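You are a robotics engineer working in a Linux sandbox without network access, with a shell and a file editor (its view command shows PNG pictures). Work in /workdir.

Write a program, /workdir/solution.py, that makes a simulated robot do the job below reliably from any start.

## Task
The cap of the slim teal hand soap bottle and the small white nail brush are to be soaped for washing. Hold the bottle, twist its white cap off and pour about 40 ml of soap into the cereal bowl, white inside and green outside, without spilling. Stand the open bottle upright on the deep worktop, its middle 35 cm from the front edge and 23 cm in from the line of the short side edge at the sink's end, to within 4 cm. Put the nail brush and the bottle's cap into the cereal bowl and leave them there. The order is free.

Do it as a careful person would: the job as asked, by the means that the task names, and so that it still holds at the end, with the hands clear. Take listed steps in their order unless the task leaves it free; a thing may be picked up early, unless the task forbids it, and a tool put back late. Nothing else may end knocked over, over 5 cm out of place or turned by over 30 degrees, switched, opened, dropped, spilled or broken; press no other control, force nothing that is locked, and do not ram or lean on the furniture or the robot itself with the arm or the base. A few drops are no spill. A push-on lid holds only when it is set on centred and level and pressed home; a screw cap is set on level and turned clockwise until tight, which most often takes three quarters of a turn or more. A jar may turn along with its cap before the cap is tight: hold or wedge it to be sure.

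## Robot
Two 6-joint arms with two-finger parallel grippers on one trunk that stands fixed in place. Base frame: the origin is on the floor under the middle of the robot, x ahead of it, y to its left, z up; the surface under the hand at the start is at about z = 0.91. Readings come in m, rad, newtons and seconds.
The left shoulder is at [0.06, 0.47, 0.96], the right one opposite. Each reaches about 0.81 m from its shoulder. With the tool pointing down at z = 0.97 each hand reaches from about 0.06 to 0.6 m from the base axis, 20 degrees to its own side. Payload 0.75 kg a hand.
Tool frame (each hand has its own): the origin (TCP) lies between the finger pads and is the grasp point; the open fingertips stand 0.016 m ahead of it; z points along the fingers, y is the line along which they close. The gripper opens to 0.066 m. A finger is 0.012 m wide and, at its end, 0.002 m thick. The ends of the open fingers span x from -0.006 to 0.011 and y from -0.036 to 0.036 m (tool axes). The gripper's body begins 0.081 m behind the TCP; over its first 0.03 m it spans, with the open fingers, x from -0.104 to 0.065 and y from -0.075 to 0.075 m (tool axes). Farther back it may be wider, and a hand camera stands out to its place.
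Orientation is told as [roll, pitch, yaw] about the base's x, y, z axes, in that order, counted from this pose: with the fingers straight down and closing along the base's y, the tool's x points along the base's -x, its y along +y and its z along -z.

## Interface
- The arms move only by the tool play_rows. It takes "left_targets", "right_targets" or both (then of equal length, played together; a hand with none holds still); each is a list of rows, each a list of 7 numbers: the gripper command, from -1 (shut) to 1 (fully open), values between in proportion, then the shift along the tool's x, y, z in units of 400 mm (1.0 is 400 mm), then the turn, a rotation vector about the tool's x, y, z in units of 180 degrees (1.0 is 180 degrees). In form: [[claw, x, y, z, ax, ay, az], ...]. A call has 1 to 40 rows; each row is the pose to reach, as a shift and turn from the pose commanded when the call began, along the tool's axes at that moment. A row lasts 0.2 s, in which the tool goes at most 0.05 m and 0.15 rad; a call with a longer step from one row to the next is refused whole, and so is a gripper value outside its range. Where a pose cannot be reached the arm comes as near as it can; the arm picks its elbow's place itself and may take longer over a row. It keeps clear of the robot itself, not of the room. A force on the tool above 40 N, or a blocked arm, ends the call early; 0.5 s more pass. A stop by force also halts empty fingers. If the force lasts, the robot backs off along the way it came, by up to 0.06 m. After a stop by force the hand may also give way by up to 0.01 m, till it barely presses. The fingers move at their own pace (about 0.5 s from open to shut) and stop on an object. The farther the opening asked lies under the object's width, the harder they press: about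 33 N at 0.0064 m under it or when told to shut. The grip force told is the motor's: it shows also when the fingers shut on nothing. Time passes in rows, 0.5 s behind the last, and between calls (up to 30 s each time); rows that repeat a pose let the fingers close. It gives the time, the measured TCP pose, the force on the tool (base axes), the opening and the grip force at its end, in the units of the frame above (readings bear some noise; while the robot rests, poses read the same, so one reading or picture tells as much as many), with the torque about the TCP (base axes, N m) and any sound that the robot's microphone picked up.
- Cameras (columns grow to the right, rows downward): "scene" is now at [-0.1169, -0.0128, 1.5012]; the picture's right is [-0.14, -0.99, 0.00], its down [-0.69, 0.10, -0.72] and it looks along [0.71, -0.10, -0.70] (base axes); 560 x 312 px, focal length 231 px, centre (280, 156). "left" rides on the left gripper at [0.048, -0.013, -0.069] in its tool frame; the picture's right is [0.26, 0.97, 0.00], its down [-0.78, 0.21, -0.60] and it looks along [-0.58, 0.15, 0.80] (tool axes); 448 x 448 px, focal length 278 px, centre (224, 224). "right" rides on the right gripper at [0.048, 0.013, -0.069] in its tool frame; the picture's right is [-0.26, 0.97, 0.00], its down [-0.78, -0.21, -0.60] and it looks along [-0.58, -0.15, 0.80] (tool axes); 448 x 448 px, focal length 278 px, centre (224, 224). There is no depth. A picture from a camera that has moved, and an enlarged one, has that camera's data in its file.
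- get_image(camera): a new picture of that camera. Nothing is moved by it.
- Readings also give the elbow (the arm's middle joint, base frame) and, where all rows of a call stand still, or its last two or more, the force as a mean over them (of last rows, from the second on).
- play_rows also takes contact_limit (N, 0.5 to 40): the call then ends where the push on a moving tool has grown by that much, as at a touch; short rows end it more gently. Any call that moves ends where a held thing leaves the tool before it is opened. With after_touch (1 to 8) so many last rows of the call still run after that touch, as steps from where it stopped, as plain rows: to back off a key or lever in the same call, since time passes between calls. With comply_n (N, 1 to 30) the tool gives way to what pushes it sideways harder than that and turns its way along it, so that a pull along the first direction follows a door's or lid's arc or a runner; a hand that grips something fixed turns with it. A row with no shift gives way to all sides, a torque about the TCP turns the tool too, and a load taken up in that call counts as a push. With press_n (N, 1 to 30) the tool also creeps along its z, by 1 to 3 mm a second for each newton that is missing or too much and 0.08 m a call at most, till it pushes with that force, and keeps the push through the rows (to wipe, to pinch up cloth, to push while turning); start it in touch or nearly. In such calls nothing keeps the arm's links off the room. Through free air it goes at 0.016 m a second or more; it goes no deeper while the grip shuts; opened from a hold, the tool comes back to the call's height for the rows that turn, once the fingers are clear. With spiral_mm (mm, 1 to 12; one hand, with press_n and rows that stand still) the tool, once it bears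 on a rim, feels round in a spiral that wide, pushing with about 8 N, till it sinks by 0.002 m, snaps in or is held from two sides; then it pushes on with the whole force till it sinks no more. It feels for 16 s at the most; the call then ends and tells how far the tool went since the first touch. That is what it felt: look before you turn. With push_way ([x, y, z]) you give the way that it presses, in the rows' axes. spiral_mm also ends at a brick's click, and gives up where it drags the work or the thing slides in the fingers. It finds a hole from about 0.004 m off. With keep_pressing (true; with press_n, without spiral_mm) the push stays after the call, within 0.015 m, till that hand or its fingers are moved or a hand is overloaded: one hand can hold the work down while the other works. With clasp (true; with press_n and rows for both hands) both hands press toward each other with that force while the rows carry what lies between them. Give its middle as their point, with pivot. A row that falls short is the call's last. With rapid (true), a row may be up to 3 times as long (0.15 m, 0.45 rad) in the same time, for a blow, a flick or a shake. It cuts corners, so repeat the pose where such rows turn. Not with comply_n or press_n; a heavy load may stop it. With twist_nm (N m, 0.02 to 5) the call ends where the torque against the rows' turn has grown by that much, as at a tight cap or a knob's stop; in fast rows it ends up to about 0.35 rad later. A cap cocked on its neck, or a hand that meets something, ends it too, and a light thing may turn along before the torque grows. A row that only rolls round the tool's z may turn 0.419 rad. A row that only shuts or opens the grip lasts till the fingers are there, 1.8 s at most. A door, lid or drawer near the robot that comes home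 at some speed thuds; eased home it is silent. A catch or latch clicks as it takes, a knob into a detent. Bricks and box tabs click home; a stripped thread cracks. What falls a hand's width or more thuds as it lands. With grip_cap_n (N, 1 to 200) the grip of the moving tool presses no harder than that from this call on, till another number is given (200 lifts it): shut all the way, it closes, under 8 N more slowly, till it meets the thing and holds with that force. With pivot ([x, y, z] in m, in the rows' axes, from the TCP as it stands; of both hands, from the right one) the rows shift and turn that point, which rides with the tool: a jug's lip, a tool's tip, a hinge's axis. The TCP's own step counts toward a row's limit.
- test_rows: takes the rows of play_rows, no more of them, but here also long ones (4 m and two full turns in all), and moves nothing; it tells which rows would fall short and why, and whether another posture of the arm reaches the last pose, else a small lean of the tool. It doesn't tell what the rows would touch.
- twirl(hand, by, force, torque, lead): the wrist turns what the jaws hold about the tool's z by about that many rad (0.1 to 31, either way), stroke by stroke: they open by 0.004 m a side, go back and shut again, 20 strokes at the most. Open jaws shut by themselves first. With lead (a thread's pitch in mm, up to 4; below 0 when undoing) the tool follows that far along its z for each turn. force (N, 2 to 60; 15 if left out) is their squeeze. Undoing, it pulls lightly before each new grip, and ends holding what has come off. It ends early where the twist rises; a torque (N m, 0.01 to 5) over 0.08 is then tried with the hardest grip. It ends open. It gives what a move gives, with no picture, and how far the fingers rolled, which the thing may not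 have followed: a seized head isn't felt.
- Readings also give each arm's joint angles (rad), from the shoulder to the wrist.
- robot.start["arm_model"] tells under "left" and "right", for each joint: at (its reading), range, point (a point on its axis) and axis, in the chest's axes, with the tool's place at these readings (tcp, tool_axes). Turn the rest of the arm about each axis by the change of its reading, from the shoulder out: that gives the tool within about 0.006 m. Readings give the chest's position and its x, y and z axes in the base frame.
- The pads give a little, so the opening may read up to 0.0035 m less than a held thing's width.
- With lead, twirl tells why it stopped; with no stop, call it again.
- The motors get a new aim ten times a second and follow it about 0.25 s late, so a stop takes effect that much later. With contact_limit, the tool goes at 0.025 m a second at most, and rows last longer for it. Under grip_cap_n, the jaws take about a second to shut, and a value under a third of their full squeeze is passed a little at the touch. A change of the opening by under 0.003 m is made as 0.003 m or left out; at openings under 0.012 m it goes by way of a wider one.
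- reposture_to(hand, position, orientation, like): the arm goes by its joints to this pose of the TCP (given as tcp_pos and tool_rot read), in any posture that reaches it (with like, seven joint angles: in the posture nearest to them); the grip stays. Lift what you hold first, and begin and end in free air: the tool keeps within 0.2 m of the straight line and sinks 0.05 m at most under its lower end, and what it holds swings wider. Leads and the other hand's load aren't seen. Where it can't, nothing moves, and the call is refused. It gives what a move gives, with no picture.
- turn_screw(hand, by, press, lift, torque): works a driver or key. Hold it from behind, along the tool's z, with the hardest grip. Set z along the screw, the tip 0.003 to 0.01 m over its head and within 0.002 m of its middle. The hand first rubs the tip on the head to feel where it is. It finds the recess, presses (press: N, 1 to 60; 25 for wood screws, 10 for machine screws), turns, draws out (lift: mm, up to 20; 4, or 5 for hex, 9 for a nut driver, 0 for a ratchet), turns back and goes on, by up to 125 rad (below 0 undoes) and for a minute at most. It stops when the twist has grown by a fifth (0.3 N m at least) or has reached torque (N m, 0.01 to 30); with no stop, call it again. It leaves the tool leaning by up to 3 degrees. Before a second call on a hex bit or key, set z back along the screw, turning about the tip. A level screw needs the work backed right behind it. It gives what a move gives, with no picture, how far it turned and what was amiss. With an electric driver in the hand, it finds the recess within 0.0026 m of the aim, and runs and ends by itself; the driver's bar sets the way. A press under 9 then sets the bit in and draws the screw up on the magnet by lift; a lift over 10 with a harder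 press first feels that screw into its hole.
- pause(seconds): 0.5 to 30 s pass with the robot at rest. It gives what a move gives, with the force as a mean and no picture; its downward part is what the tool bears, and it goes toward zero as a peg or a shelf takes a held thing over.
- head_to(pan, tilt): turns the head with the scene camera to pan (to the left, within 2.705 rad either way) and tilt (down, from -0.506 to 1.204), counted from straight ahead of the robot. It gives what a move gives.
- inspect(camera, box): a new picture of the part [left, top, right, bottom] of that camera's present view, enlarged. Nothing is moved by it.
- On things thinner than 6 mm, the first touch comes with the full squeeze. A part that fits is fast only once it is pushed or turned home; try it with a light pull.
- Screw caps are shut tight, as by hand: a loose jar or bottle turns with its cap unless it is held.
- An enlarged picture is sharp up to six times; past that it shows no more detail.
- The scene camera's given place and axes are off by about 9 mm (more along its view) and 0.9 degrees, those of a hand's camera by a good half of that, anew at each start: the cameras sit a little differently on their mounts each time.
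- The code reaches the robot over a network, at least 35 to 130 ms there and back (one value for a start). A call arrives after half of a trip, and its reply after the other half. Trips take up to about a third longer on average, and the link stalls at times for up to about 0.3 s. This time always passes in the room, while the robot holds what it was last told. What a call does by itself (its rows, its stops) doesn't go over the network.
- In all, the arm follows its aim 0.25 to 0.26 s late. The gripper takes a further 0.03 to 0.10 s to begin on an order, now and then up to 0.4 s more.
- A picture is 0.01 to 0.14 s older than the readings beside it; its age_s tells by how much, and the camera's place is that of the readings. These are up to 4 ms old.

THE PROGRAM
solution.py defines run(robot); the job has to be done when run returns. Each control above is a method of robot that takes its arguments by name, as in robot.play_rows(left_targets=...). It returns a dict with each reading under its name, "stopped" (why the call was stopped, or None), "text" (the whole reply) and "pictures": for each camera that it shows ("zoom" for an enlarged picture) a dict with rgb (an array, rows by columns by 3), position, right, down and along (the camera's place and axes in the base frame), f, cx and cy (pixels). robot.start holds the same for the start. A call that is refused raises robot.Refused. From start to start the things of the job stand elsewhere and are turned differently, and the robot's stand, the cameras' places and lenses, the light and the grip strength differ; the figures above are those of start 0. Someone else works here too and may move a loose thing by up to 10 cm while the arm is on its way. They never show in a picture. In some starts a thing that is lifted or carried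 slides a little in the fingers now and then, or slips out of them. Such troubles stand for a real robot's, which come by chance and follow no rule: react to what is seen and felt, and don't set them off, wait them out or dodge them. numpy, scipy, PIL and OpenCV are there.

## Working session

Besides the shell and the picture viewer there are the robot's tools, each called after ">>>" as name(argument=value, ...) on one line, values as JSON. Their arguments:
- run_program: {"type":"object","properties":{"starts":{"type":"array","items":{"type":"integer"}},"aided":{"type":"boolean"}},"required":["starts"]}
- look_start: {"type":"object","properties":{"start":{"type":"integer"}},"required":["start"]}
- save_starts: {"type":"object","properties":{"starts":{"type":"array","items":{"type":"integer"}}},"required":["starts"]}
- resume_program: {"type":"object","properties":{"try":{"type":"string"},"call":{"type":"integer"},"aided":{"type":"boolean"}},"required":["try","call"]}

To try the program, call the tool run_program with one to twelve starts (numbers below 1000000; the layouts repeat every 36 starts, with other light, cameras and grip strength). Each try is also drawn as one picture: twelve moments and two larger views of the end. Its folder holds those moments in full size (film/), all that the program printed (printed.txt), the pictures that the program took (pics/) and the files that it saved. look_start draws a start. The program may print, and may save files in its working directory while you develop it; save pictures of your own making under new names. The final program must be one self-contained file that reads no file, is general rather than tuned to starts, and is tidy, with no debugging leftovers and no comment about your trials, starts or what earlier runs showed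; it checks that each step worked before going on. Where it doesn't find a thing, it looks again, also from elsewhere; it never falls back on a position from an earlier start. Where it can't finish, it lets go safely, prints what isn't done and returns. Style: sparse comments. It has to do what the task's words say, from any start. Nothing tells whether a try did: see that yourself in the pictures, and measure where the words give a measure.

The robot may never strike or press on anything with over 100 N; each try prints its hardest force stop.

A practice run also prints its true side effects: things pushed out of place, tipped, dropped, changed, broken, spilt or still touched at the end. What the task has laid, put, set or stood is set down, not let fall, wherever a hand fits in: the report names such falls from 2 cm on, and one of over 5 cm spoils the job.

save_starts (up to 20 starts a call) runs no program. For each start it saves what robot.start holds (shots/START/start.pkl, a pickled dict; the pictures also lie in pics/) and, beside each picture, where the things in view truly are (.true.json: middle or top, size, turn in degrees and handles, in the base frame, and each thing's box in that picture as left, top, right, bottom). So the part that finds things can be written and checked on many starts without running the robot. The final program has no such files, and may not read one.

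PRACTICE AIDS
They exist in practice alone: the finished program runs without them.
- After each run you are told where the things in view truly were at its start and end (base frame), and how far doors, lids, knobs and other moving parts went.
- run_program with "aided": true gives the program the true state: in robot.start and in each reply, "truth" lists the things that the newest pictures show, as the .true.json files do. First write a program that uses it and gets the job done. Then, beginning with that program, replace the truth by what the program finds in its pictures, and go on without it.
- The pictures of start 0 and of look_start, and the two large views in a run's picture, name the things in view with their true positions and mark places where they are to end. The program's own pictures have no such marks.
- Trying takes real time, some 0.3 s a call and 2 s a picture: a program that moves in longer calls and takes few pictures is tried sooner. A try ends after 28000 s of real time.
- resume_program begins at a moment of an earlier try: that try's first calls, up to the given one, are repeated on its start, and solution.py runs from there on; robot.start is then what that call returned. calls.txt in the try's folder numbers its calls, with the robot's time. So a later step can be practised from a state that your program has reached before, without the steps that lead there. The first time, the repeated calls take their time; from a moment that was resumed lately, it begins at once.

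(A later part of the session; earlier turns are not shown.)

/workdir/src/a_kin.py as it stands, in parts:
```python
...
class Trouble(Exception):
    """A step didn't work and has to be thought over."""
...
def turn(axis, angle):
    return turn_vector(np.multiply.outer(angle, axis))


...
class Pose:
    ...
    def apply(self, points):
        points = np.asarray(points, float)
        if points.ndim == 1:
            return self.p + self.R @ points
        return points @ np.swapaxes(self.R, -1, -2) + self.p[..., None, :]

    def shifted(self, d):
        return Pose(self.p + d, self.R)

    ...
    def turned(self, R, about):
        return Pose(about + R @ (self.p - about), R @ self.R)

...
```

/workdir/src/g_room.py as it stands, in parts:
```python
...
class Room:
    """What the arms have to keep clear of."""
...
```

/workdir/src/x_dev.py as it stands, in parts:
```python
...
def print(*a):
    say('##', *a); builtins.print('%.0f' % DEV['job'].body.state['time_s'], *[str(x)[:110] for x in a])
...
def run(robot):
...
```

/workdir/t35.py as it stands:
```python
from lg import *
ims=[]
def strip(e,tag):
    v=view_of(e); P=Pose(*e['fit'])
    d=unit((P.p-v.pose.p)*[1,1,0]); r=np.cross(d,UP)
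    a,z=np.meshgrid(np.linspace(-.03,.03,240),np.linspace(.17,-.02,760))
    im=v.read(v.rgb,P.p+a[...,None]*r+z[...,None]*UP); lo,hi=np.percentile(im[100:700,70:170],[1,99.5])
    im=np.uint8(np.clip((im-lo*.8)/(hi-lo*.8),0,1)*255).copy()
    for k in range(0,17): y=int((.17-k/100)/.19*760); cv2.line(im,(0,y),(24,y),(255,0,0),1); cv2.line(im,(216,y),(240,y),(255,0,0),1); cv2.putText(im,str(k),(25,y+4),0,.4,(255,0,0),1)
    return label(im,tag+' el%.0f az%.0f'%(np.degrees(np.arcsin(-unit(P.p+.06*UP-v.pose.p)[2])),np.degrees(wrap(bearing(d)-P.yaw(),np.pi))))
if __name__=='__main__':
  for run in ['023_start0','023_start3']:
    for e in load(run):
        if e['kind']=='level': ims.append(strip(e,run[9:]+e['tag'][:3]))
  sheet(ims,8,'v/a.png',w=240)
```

```bash
cd /workdir; cat src/a_kin.py src/b_arm.py src/e_things.py
```

```text
"""Uncaps the hand soap, pours 40 ml into the bowl, stands the bottle and lays cap and brush in the soap.

Lengths are in metres and angles in radians, in the robot's base frame unless told otherwise.
"""
import heapq
from collections import Counter, namedtuple
from itertools import product

import cv2
import numpy as np
from scipy import ndimage
from scipy.optimize import least_squares, minimize
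from scipy.spatial.distance import cdist
from scipy.spatial.transform import Rotation

TABLE = 0.91
GOAL_FROM_CORNER = np.array([0.35, 0.23, 0.0])
DOSE_ML = 40.0

X, Y, UP = np.eye(3)
DEGREE = np.pi / 180
HANDS = ("left", "right")
OTHER = {"left": "right", "right": "left"}
SIDE = {"left": 1.0, "right": -1.0}


class Trouble(Exception):
    """A step didn't work and has to be thought over."""


# ---------------------------------------------------------------- geometry

def unit(v):
    return np.asarray(v, float) / (np.linalg.norm(v) + 1e-12)


def span(a, b):
    """Level distance between two points."""
    return float(np.hypot(a[0] - b[0], a[1] - b[1]))


def turn_vector(v):
    v = np.array(v, float)
    return cv2.Rodrigues(v)[0] if v.ndim == 1 else Rotation.from_rotvec(v).as_matrix()


def turn(axis, angle):
    return turn_vector(np.multiply.outer(angle, axis))


def rot_vector(R):
    return Rotation.from_matrix(np.array(R)).as_rotvec()


def heading(angle):
    return np.array([np.cos(angle), np.sin(angle), 0.0])


def bearing(v):
    return float(np.arctan2(v[1], v[0]))


def wrap(angle, period=2 * np.pi):
    return (angle + period / 2) % period - period / 2


def ramp(x, low, high):
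    return np.clip((x - low) / (high - low), 0, 1)


class Pose:
    """A place and axes, or an array of them."""

    def __init__(self, p, R=np.eye(3)):
        self.p, self.R = np.asarray(p, float), np.asarray(R, float)

    def __mul__(self, other):
        return Pose(self.p + (self.R @ other.p[..., None])[..., 0], self.R @ other.R)

    def __getitem__(self, k):
        return Pose(self.p[k], self.R[k])

    def inv(self):
        return Pose(-(self.p[..., None, :] @ self.R)[..., 0, :], np.swapaxes(self.R, -1, -2))

    def apply(self, points):
        points = np.asarray(points, float)
        if points.ndim == 1:
            return self.p + self.R @ points
        return points @ np.swapaxes(self.R, -1, -2) + self.p[..., None, :]

    def shifted(self, d):
        return Pose(self.p + d, self.R)

    def backed(self, d):
        return self.shifted(-d * self.R[..., 2])

    def turned(self, R, about):
        return Pose(about + R @ (self.p - about), R @ self.R)

    def yaw(self):
        return bearing(self.R[:, 0])


def standing(x, y, yaw=0.0, lift=0.0):
    x, y, yaw, lift = np.broadcast_arrays(x, y, yaw, lift)
    return Pose(np.stack([x, y, TABLE + lift], -1), turn(UP, yaw))


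def choices(*ranges):
    """Every combination of the ranges, as one array for each."""
    return np.array(list(product(*ranges))).T


def through(poses, step=0.02, angle=0.08, pivot=np.zeros(3)):
    """Even steps from the first pose through the others, with the pivot going straight."""
    places, axes = [poses[0].p[None]], [poses[0].R[None]]
    for a, b in zip(poses, poses[1:]):
        w = rot_vector(b.R @ a.R.T)
        n = int(np.ceil(max(np.linalg.norm(b.p - a.p) / step, np.linalg.norm(w) / angle, 1e-6)))
        share = np.arange(1, n + 1)[:, None] / n
        R = turn_vector(share * w) @ a.R
        places.append((1 - share) * a.apply(pivot) + share * b.apply(pivot) - R @ pivot)
        axes.append(R)
    return Pose(np.vstack(places), np.vstack(axes))


# ---------------------------------------------------------------- arm kinematics

TOOL_DOWN = np.diag([-1.0, 1.0, -1.0])
SHOULDER = {h: np.array([0.06, 0.47 * SIDE[h], 0.96]) for h in HANDS}
UPPER_ARM, FOREARM, ELBOW_OFFSET = 0.3059, 0.30, 0.1961
WRIST = np.array([0.0, 0.0, -0.1998])
JOINT_LOW = np.array([-3.054, -1.815, 0.035, -3.054, -1.833, -3.054])
JOINT_HIGH = np.array([3.054, 1.222, 3.107, 3.054, 2.199, 3.054])
FULL_OPENING = 0.066
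FINGERTIP = np.array([0.003, 0.0, 0.016])


def tool_axes(yaw, pitch):
    """Fingers pointing along yaw and pitch below level, closing level."""
    return turn(UP, yaw) @ turn(Y, pitch - np.pi / 2) @ TOOL_DOWN


def arm_points(hand, q):
    """Elbow, wrist and tool pose for six joint angles (or an array of such)."""
    s, q = -SIDE[hand], np.moveaxis(np.asarray(q, float), -1, 0)
    waist = turn(UP, s * q[0])
    elbow = SHOULDER[hand] + (waist @ turn(Y, q[1] + ELBOW_OFFSET))[..., 2] * UPPER_ARM
    fore = waist @ turn(Y, q[1] + q[2])
    wrist = elbow + fore[..., 2] * FOREARM
    R = fore @ turn(UP, s * q[3]) @ turn(Y, q[4]) @ turn(UP, s * q[5])
    return elbow, wrist, Pose(wrist - R @ WRIST, R)


def tool_at(hand, q):
    return arm_points(hand, q)[2]


def solve_arm(hand, pose, bend):
    """Joint angles for poses, with the wrist bent the way of bend's sign; beyond reach the elbow is straight."""
    s, way = -SIDE[hand], 1.0 if bend > 0 else -1.0
    w = np.moveaxis(pose.apply(WRIST) - SHOULDER[hand], -1, 0)
    d = np.linalg.norm(w, axis=0)
    yaw, lean = np.arctan2(w[1], w[0]), np.arctan2(np.hypot(w[0], w[1]), w[2])
    upper = lean - np.arccos(np.clip((UPPER_ARM ** 2 + d * d - FOREARM ** 2) / (2 * UPPER_ARM * d), -1, 1))
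    fore = lean + np.arccos(np.clip((FOREARM ** 2 + d * d - UPPER_ARM ** 2) / (2 * FOREARM * d), -1, 1))
    M = turn(Y, -fore) @ turn(UP, -yaw) @ pose.R
    return np.stack([s * yaw, upper - ELBOW_OFFSET, fore - upper + ELBOW_OFFSET,
                     s * np.arctan2(way * M[..., 1, 2], way * M[..., 0, 2]),
                     way * np.arccos(np.clip(M[..., 2, 2], -1, 1)),
                     s * np.arctan2(way * M[..., 2, 1], -way * M[..., 2, 0])], -1)


def joint_margin(q):
    """How far joint angles keep from their stops, a stretched elbow and a straight wrist."""
    stops = np.minimum(q - JOINT_LOW, JOINT_HIGH - q).min(-1)
    return np.minimum(stops, np.minimum(q[..., 2] - ELBOW_OFFSET - 0.1, np.abs(q[..., 4]) - 0.05))


def track(hand, poses, bend, margin=0.1):
    """Joint angles along an array of poses; None where the arm can't follow them smoothly."""
    q = solve_arm(hand, poses, bend)
    if joint_margin(q).min() < margin or (len(q) > 1 and np.abs(np.diff(q, axis=0)).max() > 0.45):
        return None
    return q


def joint_line(a, b, step):
    """Joint angles from a to b, easing in and out and skipping the wrist's straight position."""
    t = np.linspace(0, 1, int(np.max(np.abs(b - a) * [1, 1, 1, 0.6, 0.6, 0.6]) / step) + 3)[:, None]
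    q = a + (b - a) * (0.3 * t + 0.7 * t * t * (3 - 2 * t))
    q[1:, 4] = np.copysign(np.maximum(np.abs(q[1:, 4]), 0.18), q[1:, 4])
    return q


# ---------------------------------------------------------------- moving

JOINT_FRICTION = np.array([0.003, 0.0145, 0.0075, 0.004, 0.004, 0.004])


def joint_sag(q):
    return np.array([0, 0.012 + 0.018 * np.sin(q[1] + ELBOW_OFFSET), 0.012, 0, 0.001, 0])


class Arm:
    """One arm: where it is, where it is meant to be, and the lead that its soft joints need."""

    def __init__(self, hand, state):
        self.hand, self.state = hand, state
        self.zero = np.zeros(6)
        self.grip = 1.0
        self.way_out = []
        self.resume_from_reading()

    def resume_from_reading(self):
        self.command, self.aim = self.reading(), self.joints()
        self.lean, self.trim = np.zeros(6), np.zeros(6)
        self.in_step = False

    def reading(self):
        R = Rotation.from_euler("xyz", self.state[self.hand + "_tool_rot"]).as_matrix()
        return Pose(self.state[self.hand + "_tcp_pos"], R @ TOOL_DOWN)

    def joints(self):
        return np.delete(np.array(self.state[self.hand + "_joint angles"], float), 2) + self.zero

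    def error(self):
        """Takes poses as the motors read them to where they truly are."""
        q = self.joints()
        return tool_at(self.hand, q) * tool_at(self.hand, q - self.zero).inv()

    def pose(self):
        return self.error() * self.reading()

    def aimed(self):
        return tool_at(self.hand, self.aim)

    def width(self):
        return self.state[self.hand + "_width"]

    def opening(self):
        return (self.grip + 1) / 2 * FULL_OPENING

    def led(self, q):
        motor = q - self.zero - joint_sag(q) + JOINT_FRICTION * self.lean + self.trim
        return tool_at(self.hand, np.clip(motor, JOINT_LOW + 0.005, JOINT_HIGH - 0.005))

    def commands(self, joint_path):
        out = [self.command]
        for q in joint_path:
            self.lean = np.clip(self.lean + (q - self.aim) / 0.002, -1, 1)
            self.trim *= np.exp(-np.abs(q - self.aim) / 0.3)
            self.aim = np.array(q)
            out.append(self.led(q))
        return through(out, 0.048, 0.144)[1:]

    def rows(self, poses):
        steps = self.command.inv() * poses
        return np.column_stack([np.full(len(steps.p), self.grip), steps.p / 0.4, rot_vector(steps.R) / np.pi]).tolist()


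class Body:
    """The robot's controls, in true base coordinates."""

    def __init__(self, robot):
        self.robot = robot
        self.state = dict(robot.start)
        self.arms = {h: Arm(h, self.state) for h in HANDS}

    def call(self, control, **arguments):
        try:
            reply = getattr(self.robot, control)(**arguments)
        except self.robot.Refused as refusal:
            raise Trouble(f"{control} was refused: {refusal}") from refusal
        self.state.update(reply)
        return reply

    def check(self, hand, reply):
        why = reply["stopped"] or ("out of reach" if "out of reach" in reply["text"] else None)
        if why:
            self.arms[hand].resume_from_reading()
            raise Trouble(f"the {hand} arm stopped short ({why})")

    def play(self, hand, joint_path):
        arm = self.arms[hand]
        poses = arm.commands(joint_path)
        for i in range(0, len(poses.p), 40):
            part = poses[i:i + 40]
            self.check(hand, self.call("play_rows", **{hand + "_targets": arm.rows(part)}))
            arm.command = part[-1]

    def move(self, hand, *poses, step=0.012, angle=0.08, pivot=np.zeros(3)):
        arm = self.arms[hand]
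        path = track(hand, through([arm.aimed(), *poses], step, angle, pivot), arm.aim[4], 0.0)
        if path is None:
            raise Trouble(f"the {hand} arm can't follow its path")
        self.play(hand, path[1:])

    def reposture(self, hand, q):
        """Goes joint by joint, which also brings the commanded pose in step with the robot's."""
        arm = self.arms[hand]
        arm.lean, arm.trim = ramp(q - arm.aim, -0.01, 0.01) * 2 - 1, np.zeros(6)
        pose = arm.led(q)
        reply = self.call("reposture_to", hand=hand, position=pose.p.tolist(),
                          orientation=Rotation.from_matrix(pose.R @ TOOL_DOWN).as_euler("xyz").tolist(),
                          like=np.insert(q - arm.zero, 2, 0.0).tolist())
        arm.command, arm.aim, arm.in_step = pose, np.array(q), True
        self.check(hand, reply)

    def follow(self, hand, path):
        """Goes through postures; rows can't take the wrist through its straight position, reposture can."""
        arm = self.arms[hand]
        for part in np.split(path, np.flatnonzero(np.diff(np.sign(path[:, 4]))) + 1):
            if not arm.in_step or arm.aim[4] * part[0, 4] < 0:
                self.reposture(hand, part[0])
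            self.play(hand, part)

    def settle(self, hand, tolerance=0.0015, tries=3):
        """Takes up what lag is left, joint by joint."""
        arm = self.arms[hand]
        for _ in range(tries):
            now, goal = arm.pose(), arm.aimed()
            if np.linalg.norm(goal.p - now.p) < tolerance and np.linalg.norm(rot_vector(goal.R @ now.R.T)) < 0.012:
                return
            lag = wrap(arm.aim - solve_arm(hand, now, arm.aim[4]))
            lag[np.abs(lag) < 0.0012] = 0
            arm.trim = np.clip(arm.trim + lag * np.where(lag * arm.lean > 0, 0.9, 0.5), -0.04, 0.04)
            arm.lean = np.where(lag == 0, arm.lean, np.sign(lag))
            self.play(hand, [arm.aim])

    def hold_still(self, hand):
        """Takes off the lead for friction, so that a jolt doesn't make the arm creep on."""
        self.arms[hand].lean = np.zeros(6)
        self.play(hand, [self.arms[hand].aim])

    def set_grip(self, hand, width):
        arm = self.arms[hand]
        arm.grip = float(np.clip(2 * width / FULL_OPENING - 1, -1, 1))
        self.call("play_rows", **{hand + "_targets": [[arm.grip, 0, 0, 0, 0, 0, 0]] * 2})
        return arm.width()


# ---------------------------------------------------------------- the things of the job

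def ring(a, b, z, power=2.0, n=24):
    t = np.arange(n) * 2 * np.pi / n
    c, s = np.cos(t), np.sin(t)
    return np.stack([a * np.sign(c) * np.abs(c) ** (2 / power),
                     b * np.sign(s) * np.abs(s) ** (2 / power), np.full(n, z)], 1)


# Half width, half thickness and height of the bottle's sections.
BOTTLE_SECTIONS = [(0.0263, 0.0138, 0.0), (0.0298, 0.017, 0.008), (0.0272, 0.016, 0.05),
                   (0.0226, 0.0134, 0.1), (0.0249, 0.0138, 0.132), (0.0145, 0.0129, 0.146)]
BOTTLE_RINGS = [ring(*section, 3.0) for section in BOTTLE_SECTIONS]
BOTTLE_PARTS = [np.vstack(BOTTLE_RINGS[a:b]) for a, b in ((0, 3), (2, 4), (3, 5), (4, 6))]
BOTTLE_BALLS = [(x, 0, z, 0.016) for x in (-0.013, 0.013) for z in np.linspace(0.016, 0.128, 7)]
BOTTLE_BALLS += [(0, 0, 0.151, 0.015)]
NECK = np.vstack([ring(0.0115, 0.0115, z) for z in (0.146, 0.162)])
LIP = np.array([0.0, 0.0, 0.162])

CAP_RADIUS, CAP_HEIGHT, CAP_SEAT = 0.0135, 0.015, Pose([0, 0, 0.15])
CAP_SHELL = np.vstack([ring(CAP_RADIUS, CAP_RADIUS, z) for z in (0, CAP_HEIGHT)])
CAP_BALLS = [(x, y, 0.0075, 0.0075) for x, y, _ in ring(0.008, 0.008, 0, n=6)]

BRUSH_BACK = np.vstack([ring(0.036, 0.014, 0.012, 8), ring(0.036, 0.014, 0.019, 8), ring(0.0297, 0.0107, 0.0347, 5)])
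BRUSH_BALLS = [(x, 0, z, 0.014) for x in (-0.024, -0.008, 0.008, 0.024) for z in (0.014, 0.024)]
FALLEN_BRUSH = np.vstack([ring(0.035, 0.011, z, 5) for z in (0.003, 0.028)])
FALLEN_BRUSH_BALLS = [(x, y, 0.014, 0.014) for x in (-0.024, -0.008, 0.008, 0.024) for y in (-0.005, 0.005)]

# Radius and height along the inside of the bowl, and the millilitres up to there.
WALL_HEIGHT = np.linspace(0.0075, 0.067, 60)
WALL_RADIUS = np.interp(WALL_HEIGHT, [0.0075, 0.0107, 0.0151, 0.0187, 0.0235, 0.0272, 0.043, 0.058, 0.067],
                        [0.03, 0.034, 0.0379, 0.0425, 0.049, 0.0522, 0.0635, 0.0705, 0.0732])
WALL_ML = 3 + 1e6 * np.append(0, np.cumsum(np.pi * WALL_RADIUS[1:] * WALL_RADIUS[:-1] * np.diff(WALL_HEIGHT)))
RIM_RADIUS, RIM_HEIGHT = WALL_RADIUS[-1], WALL_HEIGHT[-1]
RIM = ring(RIM_RADIUS, RIM_RADIUS, RIM_HEIGHT, n=48)

# The tool's pose on a thing before the jaws shut, and the thing's pose in the tool after it.
Grasp = namedtuple("Grasp", "kind tool hold liking")


def grasps(height, pitch, yaws, skews=(0.0,), liking=0.0, beyond=0.0):
    """Grasps at a height, and so far beyond the thing's middle; skewed fingers turn it into line as they shut."""
    places = [height * UP + beyond * heading(yaw) for yaw in yaws]
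    return [Grasp((height, pitch, beyond), Pose(place, tool_axes(yaw + skew, pitch)),
                  Pose(place, tool_axes(yaw, pitch)).inv(), liking - 0.6 * abs(skew))
            for yaw, place in zip(yaws, places) for skew in skews]


def low_grasps(tips, yaws, slants=(0.0, -0.25, 0.25, -0.5, 0.5, -0.7, 0.7), off_middle=0.0):
    """From above, at several slants, with the fingertips so high over the worktop."""
    return [g for slant in slants
            for g in grasps(tips + 0.016 * np.cos(slant) + 0.006 * abs(np.sin(slant)), np.pi / 2 + slant, yaws,
                            liking=-0.25 * abs(slant) - 8 * off_middle, beyond=np.sign(slant) * off_middle)]


ENDS, ALL_ROUND, SKEWS = (0.0, np.pi), np.arange(16) * np.pi / 8, (0.0, -0.13, 0.13, -0.26, 0.26)
HALF_TURN = np.arange(12) * np.pi / 12
POURING_GRASPS = grasps(0.083, 0.25, ENDS, SKEWS) + grasps(0.087, 0.33, ENDS, SKEWS, -0.1)
BODY_GRASPS = POURING_GRASPS + [g for height, pitch in ((0.1, 0.6), (0.122, 0.3), (0.122, 0.55), (0.124, 0.85))
                                for g in grasps(height, pitch, ENDS, SKEWS, -0.15)]
LIFTING_GRASPS = BODY_GRASPS + [g for pitch in (0.35, 0.7) for g in grasps(0.158, pitch, ALL_ROUND, liking=-0.5)]


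class Thing:
    """A shape for the eyes, balls for the planner, and where it is: standing free or in a hand."""
    balls, grasps, yaws, leans = [], [], [0.0], [0.0]
    opening, loose_opening, back, lift = 0.054, 0.036, 0.07, 0.04
    pose = hand = hold = held_by = held_width = sunk_at = None
    astray = fallen = False

    @property
    def middle(self):
        return np.vstack(self.parts).mean(0)

    @property
    def height(self):
        return np.vstack(self.parts)[:, 2].max()

    def parts_at(self, pose):
        return [pose.apply(part) for part in self.parts]

    def balls_at(self, pose):
        balls = np.array(self.balls, float).reshape(-1, 4)
        return pose.apply(balls[:, :3]), balls[:, 3]

    def seen_at(self, pose):
        """Takes a new pose, keeping to the old yaw as far as the shape's symmetry allows."""
        old = self.pose.yaw() if self.pose else 0.0
        self.pose = standing(*pose.p[:2], old + (wrap(pose.yaw() - old, np.pi) if len(self.yaws) > 1 else 0.0))
        self.astray = False

    def fall(self):
        self.astray = self.fallen = True

    def evidence(self, view):
        return view.pale if view.close or self.fallen else view.white

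    def edges(self, view):
        return view.hues if view.close or self.fallen else self.evidence(view)

    def plausible(self, view, pose):
        return True


class Bottle(Thing):
    name, balls, grasps, yaws = "bottle", BOTTLE_BALLS, LIFTING_GRASPS, HALF_TURN
    parts = BOTTLE_PARTS + [CAP_SEAT.apply(CAP_SHELL)]
    opening, back, lift, radius = FULL_OPENING, 0.085, 0.06, 0.03
    capped = True

    def lose_cap(self):
        self.capped, self.parts, self.grasps = False, BOTTLE_PARTS + [NECK], BODY_GRASPS

    def evidence(self, view):
        return view.cool if view.close else 0.7 * view.pale + 0.3 * view.cool

    def plausible(self, view, pose):
        axis = pose.apply(np.linspace(0.005, 0.1, 20)[:, None] * UP)
        return not self.capped or view.read(view.cool, axis).max() > 0.4


class Cap(Thing):
    name, parts, balls, radius = "cap", [CAP_SHELL], CAP_BALLS, 0.014
    grasps, leans, footprint = low_grasps(0.004, ALL_ROUND), (0.0, -0.3, 0.3), 0.00057


class Brush(Thing):
    name, parts, balls, radius = "nail brush", [BRUSH_BACK], BRUSH_BALLS, 0.037
    grasps = low_grasps(0.009, ENDS) + low_grasps(0.009, ENDS, (-0.45, 0.45, -0.75, 0.75), 0.017)
    yaws, footprint = HALF_TURN, 0.0018

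    def fall(self):
        """On its flank it shows as a thin loop, with the bristles on either side of it."""
        super().fall()
        self.parts, self.balls = [FALLEN_BRUSH], FALLEN_BRUSH_BALLS
        self.opening, self.loose_opening = FULL_OPENING, 0.046

    def evidence(self, view):
        return view.filled(view.pale, 0.013) if self.fallen else super().evidence(view)


class Bowl(Thing):
    name, parts, radius = "bowl", [RIM], 0.076

    def evidence(self, view):
        return view.pale

    def edges(self, view):
        return view.pale
```

```bash
cd /workdir; for s in 15 22; do echo == $s; grep -v "spot\|rim" runs/027_start$s/dev.txt | tail -42 | cut -c1-190; done
```

```text
== 15
[137 164.4] > pour
[138 164.4]    held cap off (tool axes) [ 3. -3.  2.] tilt true/own 14 17 w 0.025
[138 164.4]    held cap off (tool axes) [ -598. -1158.   216.] tilt true/own 0 17 w 0.025
[138 164.4] ## Trouble in pouring the soap: no clear way for the right arm
[139 164.4]    held cap off (tool axes) [ 3. -3.  2.] tilt true/own 14 17 w 0.025
[139 164.4]    held cap off (tool axes) [ -598. -1158.   216.] tilt true/own 0 17 w 0.025
[140 164.4]    held cap off (tool axes) [ 3. -3.  2.] tilt true/own 14 17 w 0.025
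[140 164.4]    held cap off (tool axes) [ -598. -1158.   216.] tilt true/own 0 17 w 0.025
[140 164.4] > pour
[141 164.4]    held cap off (tool axes) [ 3. -3.  1.] tilt true/own 14 17 w 0.025
[141 164.4]    held cap off (tool axes) [ -598. -1158.   216.] tilt true/own 0 17 w 0.025
[141 164.4] ## Trouble in pouring the soap: no clear way for the right arm
[142 164.4]    held cap off (tool axes) [ 3. -3.  1.] tilt true/own 14 17 w 0.025
[142 164.4]    held cap off (tool axes) [ -598. -1158.   216.] tilt true/own 0 17 w 0.025
[143 164.4]    held cap off (tool axes) [ 3. -3.  1.] tilt true/own 14 17 w 0.025
[143 164.4]    held cap off (tool axes) [ -598. -1158.   216.] tilt true/own 0 17 w 0.025
[143 164.4] > pour
[144 164.4]    held cap off (tool axes) [ 3. -3.  1.] tilt true/own 14 17 w 0.025
[144 164.4]    held cap off (tool axes) [ -598. -1158.   216.] tilt true/own 0 17 w 0.025
[144 164.4] ## Trouble in pouring the soap: no clear way for the right arm
[144 164.4] > put_down bottle 0.87
[146 172.3]    held cap off (tool axes) [ 4. -2.  1.] tilt true/own 14 17 w 0.025
[151 176.4]    held bottle off (tool axes) [ 4.  0. -2.] tilt true/own 1 0 w 0.0265
[152 176.4]    seat [3. 0. 2.] deg -0 sure 0.31
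[153 178.7]    down 16.0 lag [ 0.8 -0.9  2.6]
[154 179.7]    down 8.0 lag [ 1.2 -0.7  3.6]
[155 180.6]    down 0.0 lag [ 0.5 -0.7  2.9]
[156 181.6]    down -8.0 lag [ 1.3 -0.6 10.3]
[157 182.7]    grip right 0.066 0.0655 lag [ 1. -2.  4.]
[159 188.6] > put_down cap 0.29
[164 196.1]    down 16.0 lag [ 0.9 -0.6  1.8]
[165 197.0]    down 8.0 lag [ 0.3 -0.5  0.7]
[166 198.0]    down -0.0 lag [0.  0.2 2.1]
[167 198.9]    down -8.0 lag [ 1.9 -2.1  9.7]
[168 200.1]    grip left 0.054 0.053 lag [ 0. -8.  8.]
[170 205.2] ## Not done: pouring the soap
[170 205.2] ## Not done: standing the bottle in its place
[170 205.2] ## Not done: putting the cap in the bowl
[170 205.2] ## Not done: putting the nail brush in the bowl
[171 205.2]    left bottle [0.665, -0.164, 0.991] yaw 64.0 tilt 0 meant [ 0.666 -0.16   0.91 ]
[171 205.2]    left cap [0.312, 0.187, 0.917] yaw 37.0 tilt 0 meant [0.316 0.19  0.91 ]
[172 205.2] END poured 0.0 goal [ 0.606 -0.095  0.91 ] {'hand soap bottle': ([0.665, -0.164, 0.991], 0), 'cereal bowl': ([0.457, -0.245, 0.944], 0), 'nail brush': ([0.394, -0.028, 0.929], 0)
== 22
[ 90 105.3]    grip left 0.0 0.0252 lag [-0.  0. -0.]
[ 92 109.8]    grip left 0.042 0.0423 lag [-2.  1.  3.]
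[ 94 113.9]    grip left 0.0 0.0255 lag [-1. -1.  2.]
[ 96 118.4]    grip left 0.042 0.0414 lag [-1.  1.  2.]
[ 99 123.4]    grip left 0.0 0.0252 lag [ 0. -1. -2.]
[103 129.5]    held cap off (tool axes) [-0. -1.  2.] tilt true/own 12 12 w 0.0252
[104 129.5] > pour
[107 138.1]    held bottle off (tool axes) [14. -1.  3.] tilt true/own 5 0 w 0.0274
[112 146.7]    seat [18. -0.  5.] deg -4 sure 0.62
[112 146.7] ## Trouble in pouring the soap: the bottle has slid in the fingers
[113 146.7]    held bottle off (tool axes) [-2.  1. -3.] tilt true/own 3 3 w 0.0269
[114 146.7] > pour
[118 159.9] ## Trouble in pouring the soap: no clear way for the right arm
[120 159.9] > pour
[121 159.9] ## Trouble in pouring the soap: no clear way for the right arm
[123 159.9] > pour
[124 159.9] ## Trouble in pouring the soap: no clear way for the right arm
[126 159.9] > pour
[127 159.9] ## Trouble in pouring the soap: no clear way for the right arm
[129 159.9] > pour
[130 159.9] ## Trouble in pouring the soap: no clear way for the right arm
[130 159.9] > put_down bottle 0.88
[132 170.2]    held bottle off (tool axes) [ 1.  0. -3.] tilt true/own 1 0 w 0.0263
[133 172.4]    down 16.0 lag [ 0.3  2.6 -0.1]
[134 173.4]    down 8.0 lag [ 0.1  2.7 -0.4]
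[135 174.3]    down 0.0 lag [0.7 3.  0.9]
[136 175.3]    down -8.0 lag [1.1 2.5 8.7]
[137 177.2]    grip right 0.066 0.0661 lag [1. 2. 8.]
[139 182.8] > put_down cap 0.29
[142 187.3]    left bottle [0.592, -0.263, 0.991] yaw 162.0 tilt 0 meant [ 0.594 -0.268  0.91 ]
[142 187.3]    held cap off (tool axes) [ 2. -1.  2.] tilt true/own 1 0 w 0.0252
[143 188.9]    down 16.0 lag [-1.2 -0.2  1.9]
[144 189.9]    down 8.0 lag [-0.9 -0.6  1.2]
[145 190.8]    down 0.0 lag [-0.7 -0.9  1.8]
[146 191.8]    down -8.0 lag [-0.3 -1.2  9.7]
[147 193.8]    grip left 0.054 0.054 lag [-0. -1. 10.]
[149 198.9] ## Not done: pouring the soap
[149 198.9] ## Not done: standing the bottle in its place
[149 198.9] ## Not done: putting the cap in the bowl
[149 198.9] ## Not done: putting the nail brush in the bowl
[150 198.9]    left cap [0.311, 0.185, 0.917] yaw -146.0 tilt 0 meant [0.314 0.187 0.91 ]
[151 198.9] END poured 0.0 goal [ 0.604 -0.098  0.91 ] {'hand soap bottle': ([0.592, -0.263, 0.991], 0), 'cereal bowl': ([0.363, -0.198, 0.944], 0), 'nail brush': ([0.414, 0.055, 0.929], 0),
```

```bash
cd /workdir; export OMP_NUM_THREADS=1; cat > t44.py <<'E'
from sim import *
import sim
class J(SJob):
    done=False
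    def check_seat(s):
        import sys
        if sys._getframe(1).f_code.co_name=='pour' and not s.done:
            s.done=True; b=s.bottle; m=b.hold.apply(b.middle)
            b.hold=b.hold.turned(turn(Y,np.radians(-4)),m).shifted([.018,0,.005])
            raise Trouble('slid')
r0=Room.route
def route(s,h,g):
    try: return r0(s,h,g)
    except Trouble:
        builtins.print(h,'from',s.arms[h].aim,'to',g); raise
Room.route=route
for i in (15,22):
    j=J(i); j.run(); print(j.log)
E
python3 t44.py
```

```text
Trouble in pouring the soap: slid
right from [ 0.   -0.11  1.45  0.    0.63  0.  ] to [ 0.15 -0.19  1.87 -1.98 -0.97  1.72]
Trouble in pouring the soap: no clear way for the right arm
right from [ 0.   -0.11  1.45  0.    0.63  0.  ] to [ 0.15 -0.19  1.87 -1.98 -0.97  1.72]
Trouble in pouring the soap: no clear way for the right arm
right from [ 0.   -0.11  1.45  0.    0.63  0.  ] to [ 0.15 -0.19  1.87 -1.98 -0.97  1.72]
Trouble in pouring the soap: no clear way for the right arm
right from [ 0.   -0.11  1.45  0.    0.63  0.  ] to [ 0.15 -0.19  1.87 -1.98 -0.97  1.72]
Trouble in pouring the soap: no clear way for the right arm
right from [ 0.   -0.11  1.45  0.    0.63  0.  ] to [ 0.15 -0.19  1.87 -1.98 -0.97  1.72]
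Trouble in pouring the soap: no clear way for the right arm
Not done: pouring the soap
Not done: standing the bottle in its place
Not done: putting the cap in the bowl
Not done: putting the nail brush in the bowl
['R+bo1.0', 'rpour0.6', 'rpour0.6', 'rpour0.6', 'rpour0.6', 'rpour0.6', 'rpour0.6', 'rpour0.6', '-bo0.9', '-ca0.3']
Trouble in pouring the soap: slid
['R+bo1.0', 'rpour0.7', 'rpour0.7', 'rpour0.6', '-bo1.0', '-ca0.3', 'R+ca0.6', 'rinto0.5', 'f15/r25', 'R+na0.8', 'rinto0.8', 'f16/r0']
```

```bash
cd /workdir; export OMP_NUM_THREADS=1; cat t36.py; cat src/f_find.py; for s in 4 6 8 12 16 17 18 20 23 25; do echo -n "$s: "; grep gauge runs/027_start$s/dev.txt | awk '{for(i=1;i<=NF;i++) if($i=="gauge") printf "%s@%s ", $(i+1), $(i+3)}' | sed 's/0.0@[0-9.]* //g'; echo; done
```

```text
from t35 import *
ims=[]
for run in sys.argv[1:]:
    for e in load(run):
        if e['kind']=='level': ims.append(strip(e,run[9:]+e['tag'][:3]))
sheet(ims,8,'v/a.png',w=240)


# ---------------------------------------------------------------- finding

# The stretch of worktop, from its corner, that is searched and worked on.
WORK_DEPTH, WORK_WIDTH = 0.46, 0.58
UNSEEN = 0.3


def grid(low, high, step):
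    """Points on the worktop's level that cover a rectangle, by rows of x and columns of y."""
    x, y = np.meshgrid(*[np.arange(low[k], high[k] + step / 2, step) for k in (0, 1)], indexing="ij")
    return np.stack([x, y, np.full_like(x, TABLE)], -1)


def best_fit(view, clear, thing, poses, shifts, step):
    """A score and the pose, among these and their shifts, whose silhouette has evidence within and none around."""
    best, middle = (-1.0, poses[0]), poses[0].apply(thing.middle)
    if not view.shows(middle, -view.size[0] / 3):
        return best
    scale = view.pixels_per_metre(middle)
    layers = blur(np.dstack([(thing.evidence(view) - UNSEEN) * clear, clear]), max(0.4 * step * scale, 0.5))
    for pose in poses:
        parts = thing.parts_at(pose)
        weights, normal = view.outline(parts, 0.008 * scale)
        edge, outward = weights @ np.vstack(parts), normal @ view.pose.R[:, :2].T
        means = [view.read(layers, np.vstack([edge + gap * outward for gap in gaps]) + shifts[:, None]).mean(1)
                 for gaps in ((-0.004, -0.008), (0.005, 0.011))]
        inner, outer = [UNSEEN + mean[:, 0] / np.maximum(mean[:, 1], ENOUGH_SEEN) for mean in means]
        score = (inner - 1.5 * outer) * (0.85 + 0.15 * means[0][:, 1])
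        k = np.argmax(score)
        if score[k] > best[0]:
            best = float(score[k]), pose.shifted(shifts[k])
    return best


def search(view, clear, thing, centre, reach, step, yaws):
    """The same for standing poses within reach of a place."""
    shifts = grid([-reach] * 2, [reach] * 2, step).reshape(-1, 3) * [1, 1, 0]
    return best_fit(view, clear, thing, [standing(*centre[:2], yaw) for yaw in yaws], shifts, step)


def fit_held(view, clear, thing, tool):
    """The pose in the tool of a thing that may have slid between the fingers, and how sure the fit is."""
    def slid(hold, x):
        return Pose([x[0], 0.0, x[1]], turn(Y, x[2])) * hold

    along, out = choices(np.arange(-0.024, 0.061, 0.004), np.arange(-0.028, 0.029, 0.004))
    poses = [tool * slid(thing.hold, [0, 0, angle]) for angle in np.arange(-5, 6) * 0.07]
    score, pose = best_fit(view, clear, thing, poses, np.column_stack([along, 0 * along, out]) @ tool.R.T, 0.004)
    rough, scale = tool.inv() * pose, view.pixels_per_metre(tool.p)
    x, share = snap(view, thing.edges(view), lambda x: thing.parts_at(tool * slid(rough, x)), np.zeros(3),
                    [0.006, 0.006, 0.06], [max(r * scale, 2.0) for r in (0.005, 0.003, 0.002)], clear)
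    return slid(rough, x), score * share


def fit_standing(view, thing, *guesses):
    """The standing pose whose outline lies best on the edges in the view, and the share of it that does."""
    scale = view.pixels_per_metre(guesses[0].p + thing.middle)
    reaches = [max(r * scale, 2.0) for r in (0.006, 0.004, 0.002, 0.0015)]
    turns, slack = ((0.0, -0.25, 0.25), 0.2) if len(thing.yaws) > 1 else ((0.0,), 1e-4)
    edges = thing.edges(view)
    fits = [snap(view, edges, lambda x: thing.parts_at(standing(*x)), [*pose.p[:2], pose.yaw() + t, 0.0],
                 [0.01, 0.01, slack, 0.002], reaches, view.clear) for pose in guesses for t in turns]
    x, share = max(fits, key=lambda fit: fit[1])
    return standing(*x[:3]), share


def fit_rim(view, bowl):
    """The bowl's pose with the height left free, and the share of the rim that lies on an edge."""
    reaches = [max(r * view.pixels_per_metre(bowl.p), 2.0) for r in (0.012, 0.006, 0.004, 0.002, 0.0015)]
    place, share = snap(view, view.pale, lambda x: [RIM + x], bowl.p, [0.012] * 3, reaches, view.clear)
    return Pose(place), share


def worktop_tint(view):
    """The commonest colour on the worktop's level in front of the robot, or None where too little shows."""
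    points = grid((0.3, -0.3), (0.65, 0.5), 0.01).reshape(-1, 3)
    colours = np.log(view.read(blur(view.rgb, 1.5), points) + 4)
    colours = colours[view.shows(points, 4) & (colours[:, 1] > np.log(45))]
    if len(colours) < 200:
        return None
    traits = np.column_stack([colours[:, 1] / 0.25, (colours[:, ::2] - colours[:, 1:2]) / 0.05])
    near = cdist(traits[::8], traits) < 1
    return np.exp(np.median(colours[near[near.sum(1).argmax()]], 0)) - 4


def find_corner(view):
    """The worktop's front corner at the sink's end, where it stands out against the wooden fronts, or None."""
    step, rounded_edge = 0.002, 0.023
    points = grid((0.1, -0.7), (0.65, 0.6), step)
    bare, wood = view.read(view.bare, points), view.read(ramp(view.red, 0.15, 0.35), points)

    def strip(image, x0, x1, y0, y1):
        size = [int(round(d / step)) for d in (x1 - x0, y1 - y0)]
        return ndimage.shift(ndimage.uniform_filter(image, size, mode="constant"),
                             (-(x0 + x1) / 2 / step, -(y0 + y1) / 2 / step), order=1)

    contrast = bare - wood
    front = strip(contrast, 0, 0.016, 0.02, 0.3) - strip(contrast, -0.016, 0, 0.02, 0.3)
    side = strip(contrast, 0.02, 0.17, 0, 0.012) - strip(contrast, 0.02, 0.17, -0.012, 0)
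    score = np.sqrt(np.maximum(front, 0) * np.maximum(side, 0)) * ramp(strip(bare, -0.01, 0.12, -0.1, -0.03), 0.6, 0.2)
    k = np.unravel_index(np.argmax(score), score.shape)
    return points[k] + rounded_edge * X if score[k] > 0.6 else None


def soap_in_bowl(view, bowl, hidden):
    """Millilitres by how far the puddle climbs the bowl's wall; None where too little of it shows."""
    opening = cv2.erode(view.mask([bowl.apply(RIM)]), np.ones((5, 5))) > 0
    clear = np.float32(opening & ~hidden) * view.clear
    floor = bowl.apply(np.vstack([ring(r, r, 0.011, n=int(r * 2000)) for r in np.arange(1, 11) * 0.003]))
    floor = floor[view.read(clear, floor) > 0.9]
    if len(floor) < 50:
        return None
    soap = ramp(-view.red / max(np.percentile(view.read(-view.red, floor), 70), 0.45), 0.3, 0.7)
    covered = float(view.read(soap, floor).mean())
    if covered < 0.85:
        return 15.0 * covered
    ml = np.arange(13.5, 100)
    levels = zip(np.interp(ml, WALL_ML, WALL_RADIUS), np.interp(ml, WALL_ML, WALL_HEIGHT))
    wall = bowl.apply(np.vstack([ring(r, r, z, n=48) for r, z in levels]))
    seen = view.read(clear, wall).reshape(len(ml), -1).min(0) > 0.9
    climbed = view.read(soap, wall).reshape(len(ml), -1).sum(0)[seen]
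    return 13.0 + float(np.median(climbed)) if len(climbed) > 5 else None


def lies_in_soap(view, bowl, thing):
    """Whether something of the thing's size breaks the puddle's surface near where it was let go."""
    soap = (view.teal > 0.5) & (view.mask([bowl.apply(RIM)]) > 0)
    if not soap.any():
        return False
    puddle = cv2.fillConvexPoly(np.zeros_like(view.teal), cv2.convexHull(cv2.findNonZero(np.uint8(soap))), 1.0)
    middle, reach = thing.sunk_at.apply(thing.middle), thing.radius + 0.02
    points = grid(middle - reach, middle + reach, 0.002) + 0.02 * UP
    return view.read(puddle * view.clear * ~soap, points).sum() * 0.002 ** 2 > 0.4 * thing.footprint


class Eyes:
    """The three cameras, with their mounting errors taken out."""

    def __init__(self, body):
        self.body = body
        self.mount = {camera: Pose(np.zeros(3)) for camera in ("scene", *HANDS)}
        self.tint, self.whole = {}, None

    def raw(self, camera):
        return View(self.body.call("get_image", camera=camera)["pictures"][camera])

    def placed(self, camera, view):
        view.pose, view.close = view.pose * self.mount[camera], camera in HANDS
        if view.close:
            view.pose = self.body.arms[camera].error() * view.pose
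        if self.tint.get(camera) is None:
            self.tint[camera] = worktop_tint(view)
        tints = [self.tint[c] for c in (camera, *self.tint) if self.tint[c] is not None]
        if not tints:
            raise Trouble("the worktop isn't in view")
        return view.grade(tints[0])

    def look(self, camera):
        return self.placed(camera, self.raw(camera))

    def face(self, pan, tilt):
        """Turns the head and squares its camera with the room's lines."""
        self.body.call("head_to", pan=pan, tilt=tilt)
        view = self.raw("scene")
        fix = room_rotation([view], 0.04)
        if fix is not None:
            self.mount["scene"] = Pose(self.mount["scene"].p, view.pose.R.T @ fix @ view.pose.R)
        self.whole = self.placed("scene", view)
        return self.whole

    def shift_head(self, d):
        self.mount["scene"] = self.mount["scene"].shifted(self.mount["scene"].R @ self.whole.pose.R.T @ d)
        self.whole.pose = self.whole.pose.shifted(d)

    def zoom(self, point, width):
        """An enlarged picture from the head, about width metres across at the point."""
        size = self.whole.size
        half = size / 2 * np.clip(width * self.whole.pixels_per_metre(point) / size[0], 1 / 6, 0.99)
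        middle = np.clip(self.whole.project(point), half, size - half)
        reply = self.body.call("inspect", camera="scene", box=[*(middle - half).tolist(), *(middle + half).tolist()])
        return self.placed("scene", View(reply["pictures"]["zoom"]))


def fit_cap(view, seat, reach):
    """How far the cap's top is from where that pose puts it, and the share of its edge that shows."""
    disc = seat.apply(ring(CAP_RADIUS - 0.0004, CAP_RADIUS - 0.0004, CAP_HEIGHT))
    top = disc.mean(0)
    scale = view.pixels_per_metre(top)
    hues = blur(view.hues, 0.0004 * scale)
    steps = np.arange(-reach, reach + 1e-4, 0.001)
    across, down, depth = choices(steps, steps, (-0.4 * reach, 0.0, 0.4 * reach))
    shifts = np.column_stack([across, down]) @ view.pose.R[:, :2].T + depth[:, None] * unit(top - view.pose.p)
    core, inner, outer = [view.read(hues, top + size * (disc - top) + shifts[:, None]) for size in (0.4, 0.88, 1.12)]
    edge = np.tanh(np.linalg.norm(inner - outer, axis=2) / 0.3) - np.tanh(np.linalg.norm(inner - core, axis=2) / 0.3)
    neutral = view.read(ramp(view.blue, 0.0, 0.1) * (1 - view.teal) * view.clear, top + 0.7 * (disc - top) + shifts[:, None])
    score = edge.mean(1) + 0.5 * neutral.mean(1) - 4 * np.linalg.norm(shifts, axis=1)
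    return snap(view, 1.5 * view.hues, lambda x: [disc + x], shifts[np.argmax(score)], [0.012] * 3,
                [max(r * scale, 2.0) for r in (0.002, 0.0012, 0.001)])
4: 2.6@85.0 6.4@86.0 7.0@86.8 13.8@87.6 20.1@88.2 29.2@88.7 30.8@88.9 35.2@89.2 42.0@89.4 43.5@89.4 
6: 0.2@81.0 4.4@83.0 5.7@83.9 13.0@84.8 16.6@85.4 20.1@85.9 24.8@86.3 28.1@86.7 48.3@86.9 48.3@86.9 
8: 1.0@83.0 5.5@84.6 6.8@85.5 13.1@86.3 19.4@86.9 27.4@87.4 47.3@87.6 43.1@87.6 
12: 0.1@85.0 9.0@87.0 11.6@87.7 15.5@88.4 19.7@88.9 25.3@89.4 28.4@89.7 45.2@89.9 41.8@89.9 
16: 2.3@83.0 7.5@84.0 12.6@84.8 14.2@85.4 17.9@86.0 23.3@86.5 31.0@86.8 35.1@87.1 34.2@87.3 44.5@87.6 45.2@87.6 
17: 2.1@85.0 5.2@86.0 11.1@86.9 13.8@87.5 19.3@88.1 23.8@88.6 29.3@88.9 32.4@89.2 36.9@89.4 36.5@89.7 45.7@89.9 46.0@89.9 
18: 0.1@81.0 2.8@83.0 6.7@84.0 12.3@84.8 15.8@85.4 19.8@86.0 30.4@86.4 31.2@86.6 38.6@86.9 45.2@86.9 
20: 3.3@85.0 9.0@86.0 13.1@86.7 17.4@87.3 25.0@87.8 31.0@88.1 33.0@88.4 36.3@88.6 38.3@88.9 39.1@88.9 
23: 0.4@83.0 7.0@85.0 12.4@85.8 15.5@86.4 18.6@87.0 23.9@87.5 27.3@87.8 42.5@88.1 39.6@88.1 
25: 1.1@81.0 4.0@82.6 10.9@83.6 10.9@84.2 15.6@84.9 20.2@85.5 30.1@85.9 31.9@86.1 31.9@86.4 40.9@86.6 49.1@86.6 
```

```bash
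cd /workdir; export OMP_NUM_THREADS=1; cat t35.py; python3 t36.py 027_start4 027_start6 027_start8 027_start12 027_start16 027_start17 027_start18 027_start20
```

```text
from lg import *
ims=[]
def strip(e,tag):
    v=view_of(e); P=Pose(*e['fit'])
    d=unit((P.p-v.pose.p)*[1,1,0]); r=np.cross(d,UP)
    a,z=np.meshgrid(np.linspace(-.03,.03,240),np.linspace(.17,-.02,760))
    im=v.read(v.rgb,P.p+a[...,None]*r+z[...,None]*UP); lo,hi=np.percentile(im[100:700,70:170],[1,99.5])
    im=np.uint8(np.clip((im-lo*.8)/(hi-lo*.8),0,1)*255).copy()
    for k in range(0,17): y=int((.17-k/100)/.19*760); cv2.line(im,(0,y),(24,y),(255,0,0),1); cv2.line(im,(216,y),(240,y),(255,0,0),1); cv2.putText(im,str(k),(25,y+4),0,.4,(255,0,0),1)
    return label(im,tag+' el%.0f az%.0f'%(np.degrees(np.arcsin(-unit(P.p+.06*UP-v.pose.p)[2])),np.degrees(wrap(bearing(d)-P.yaw(),np.pi))))
if __name__=='__main__':
  for run in ['023_start0','023_start3']:
    for e in load(run):
        if e['kind']=='level': ims.append(strip(e,run[9:]+e['tag'][:3]))
  sheet(ims,8,'v/a.png',w=240)
```

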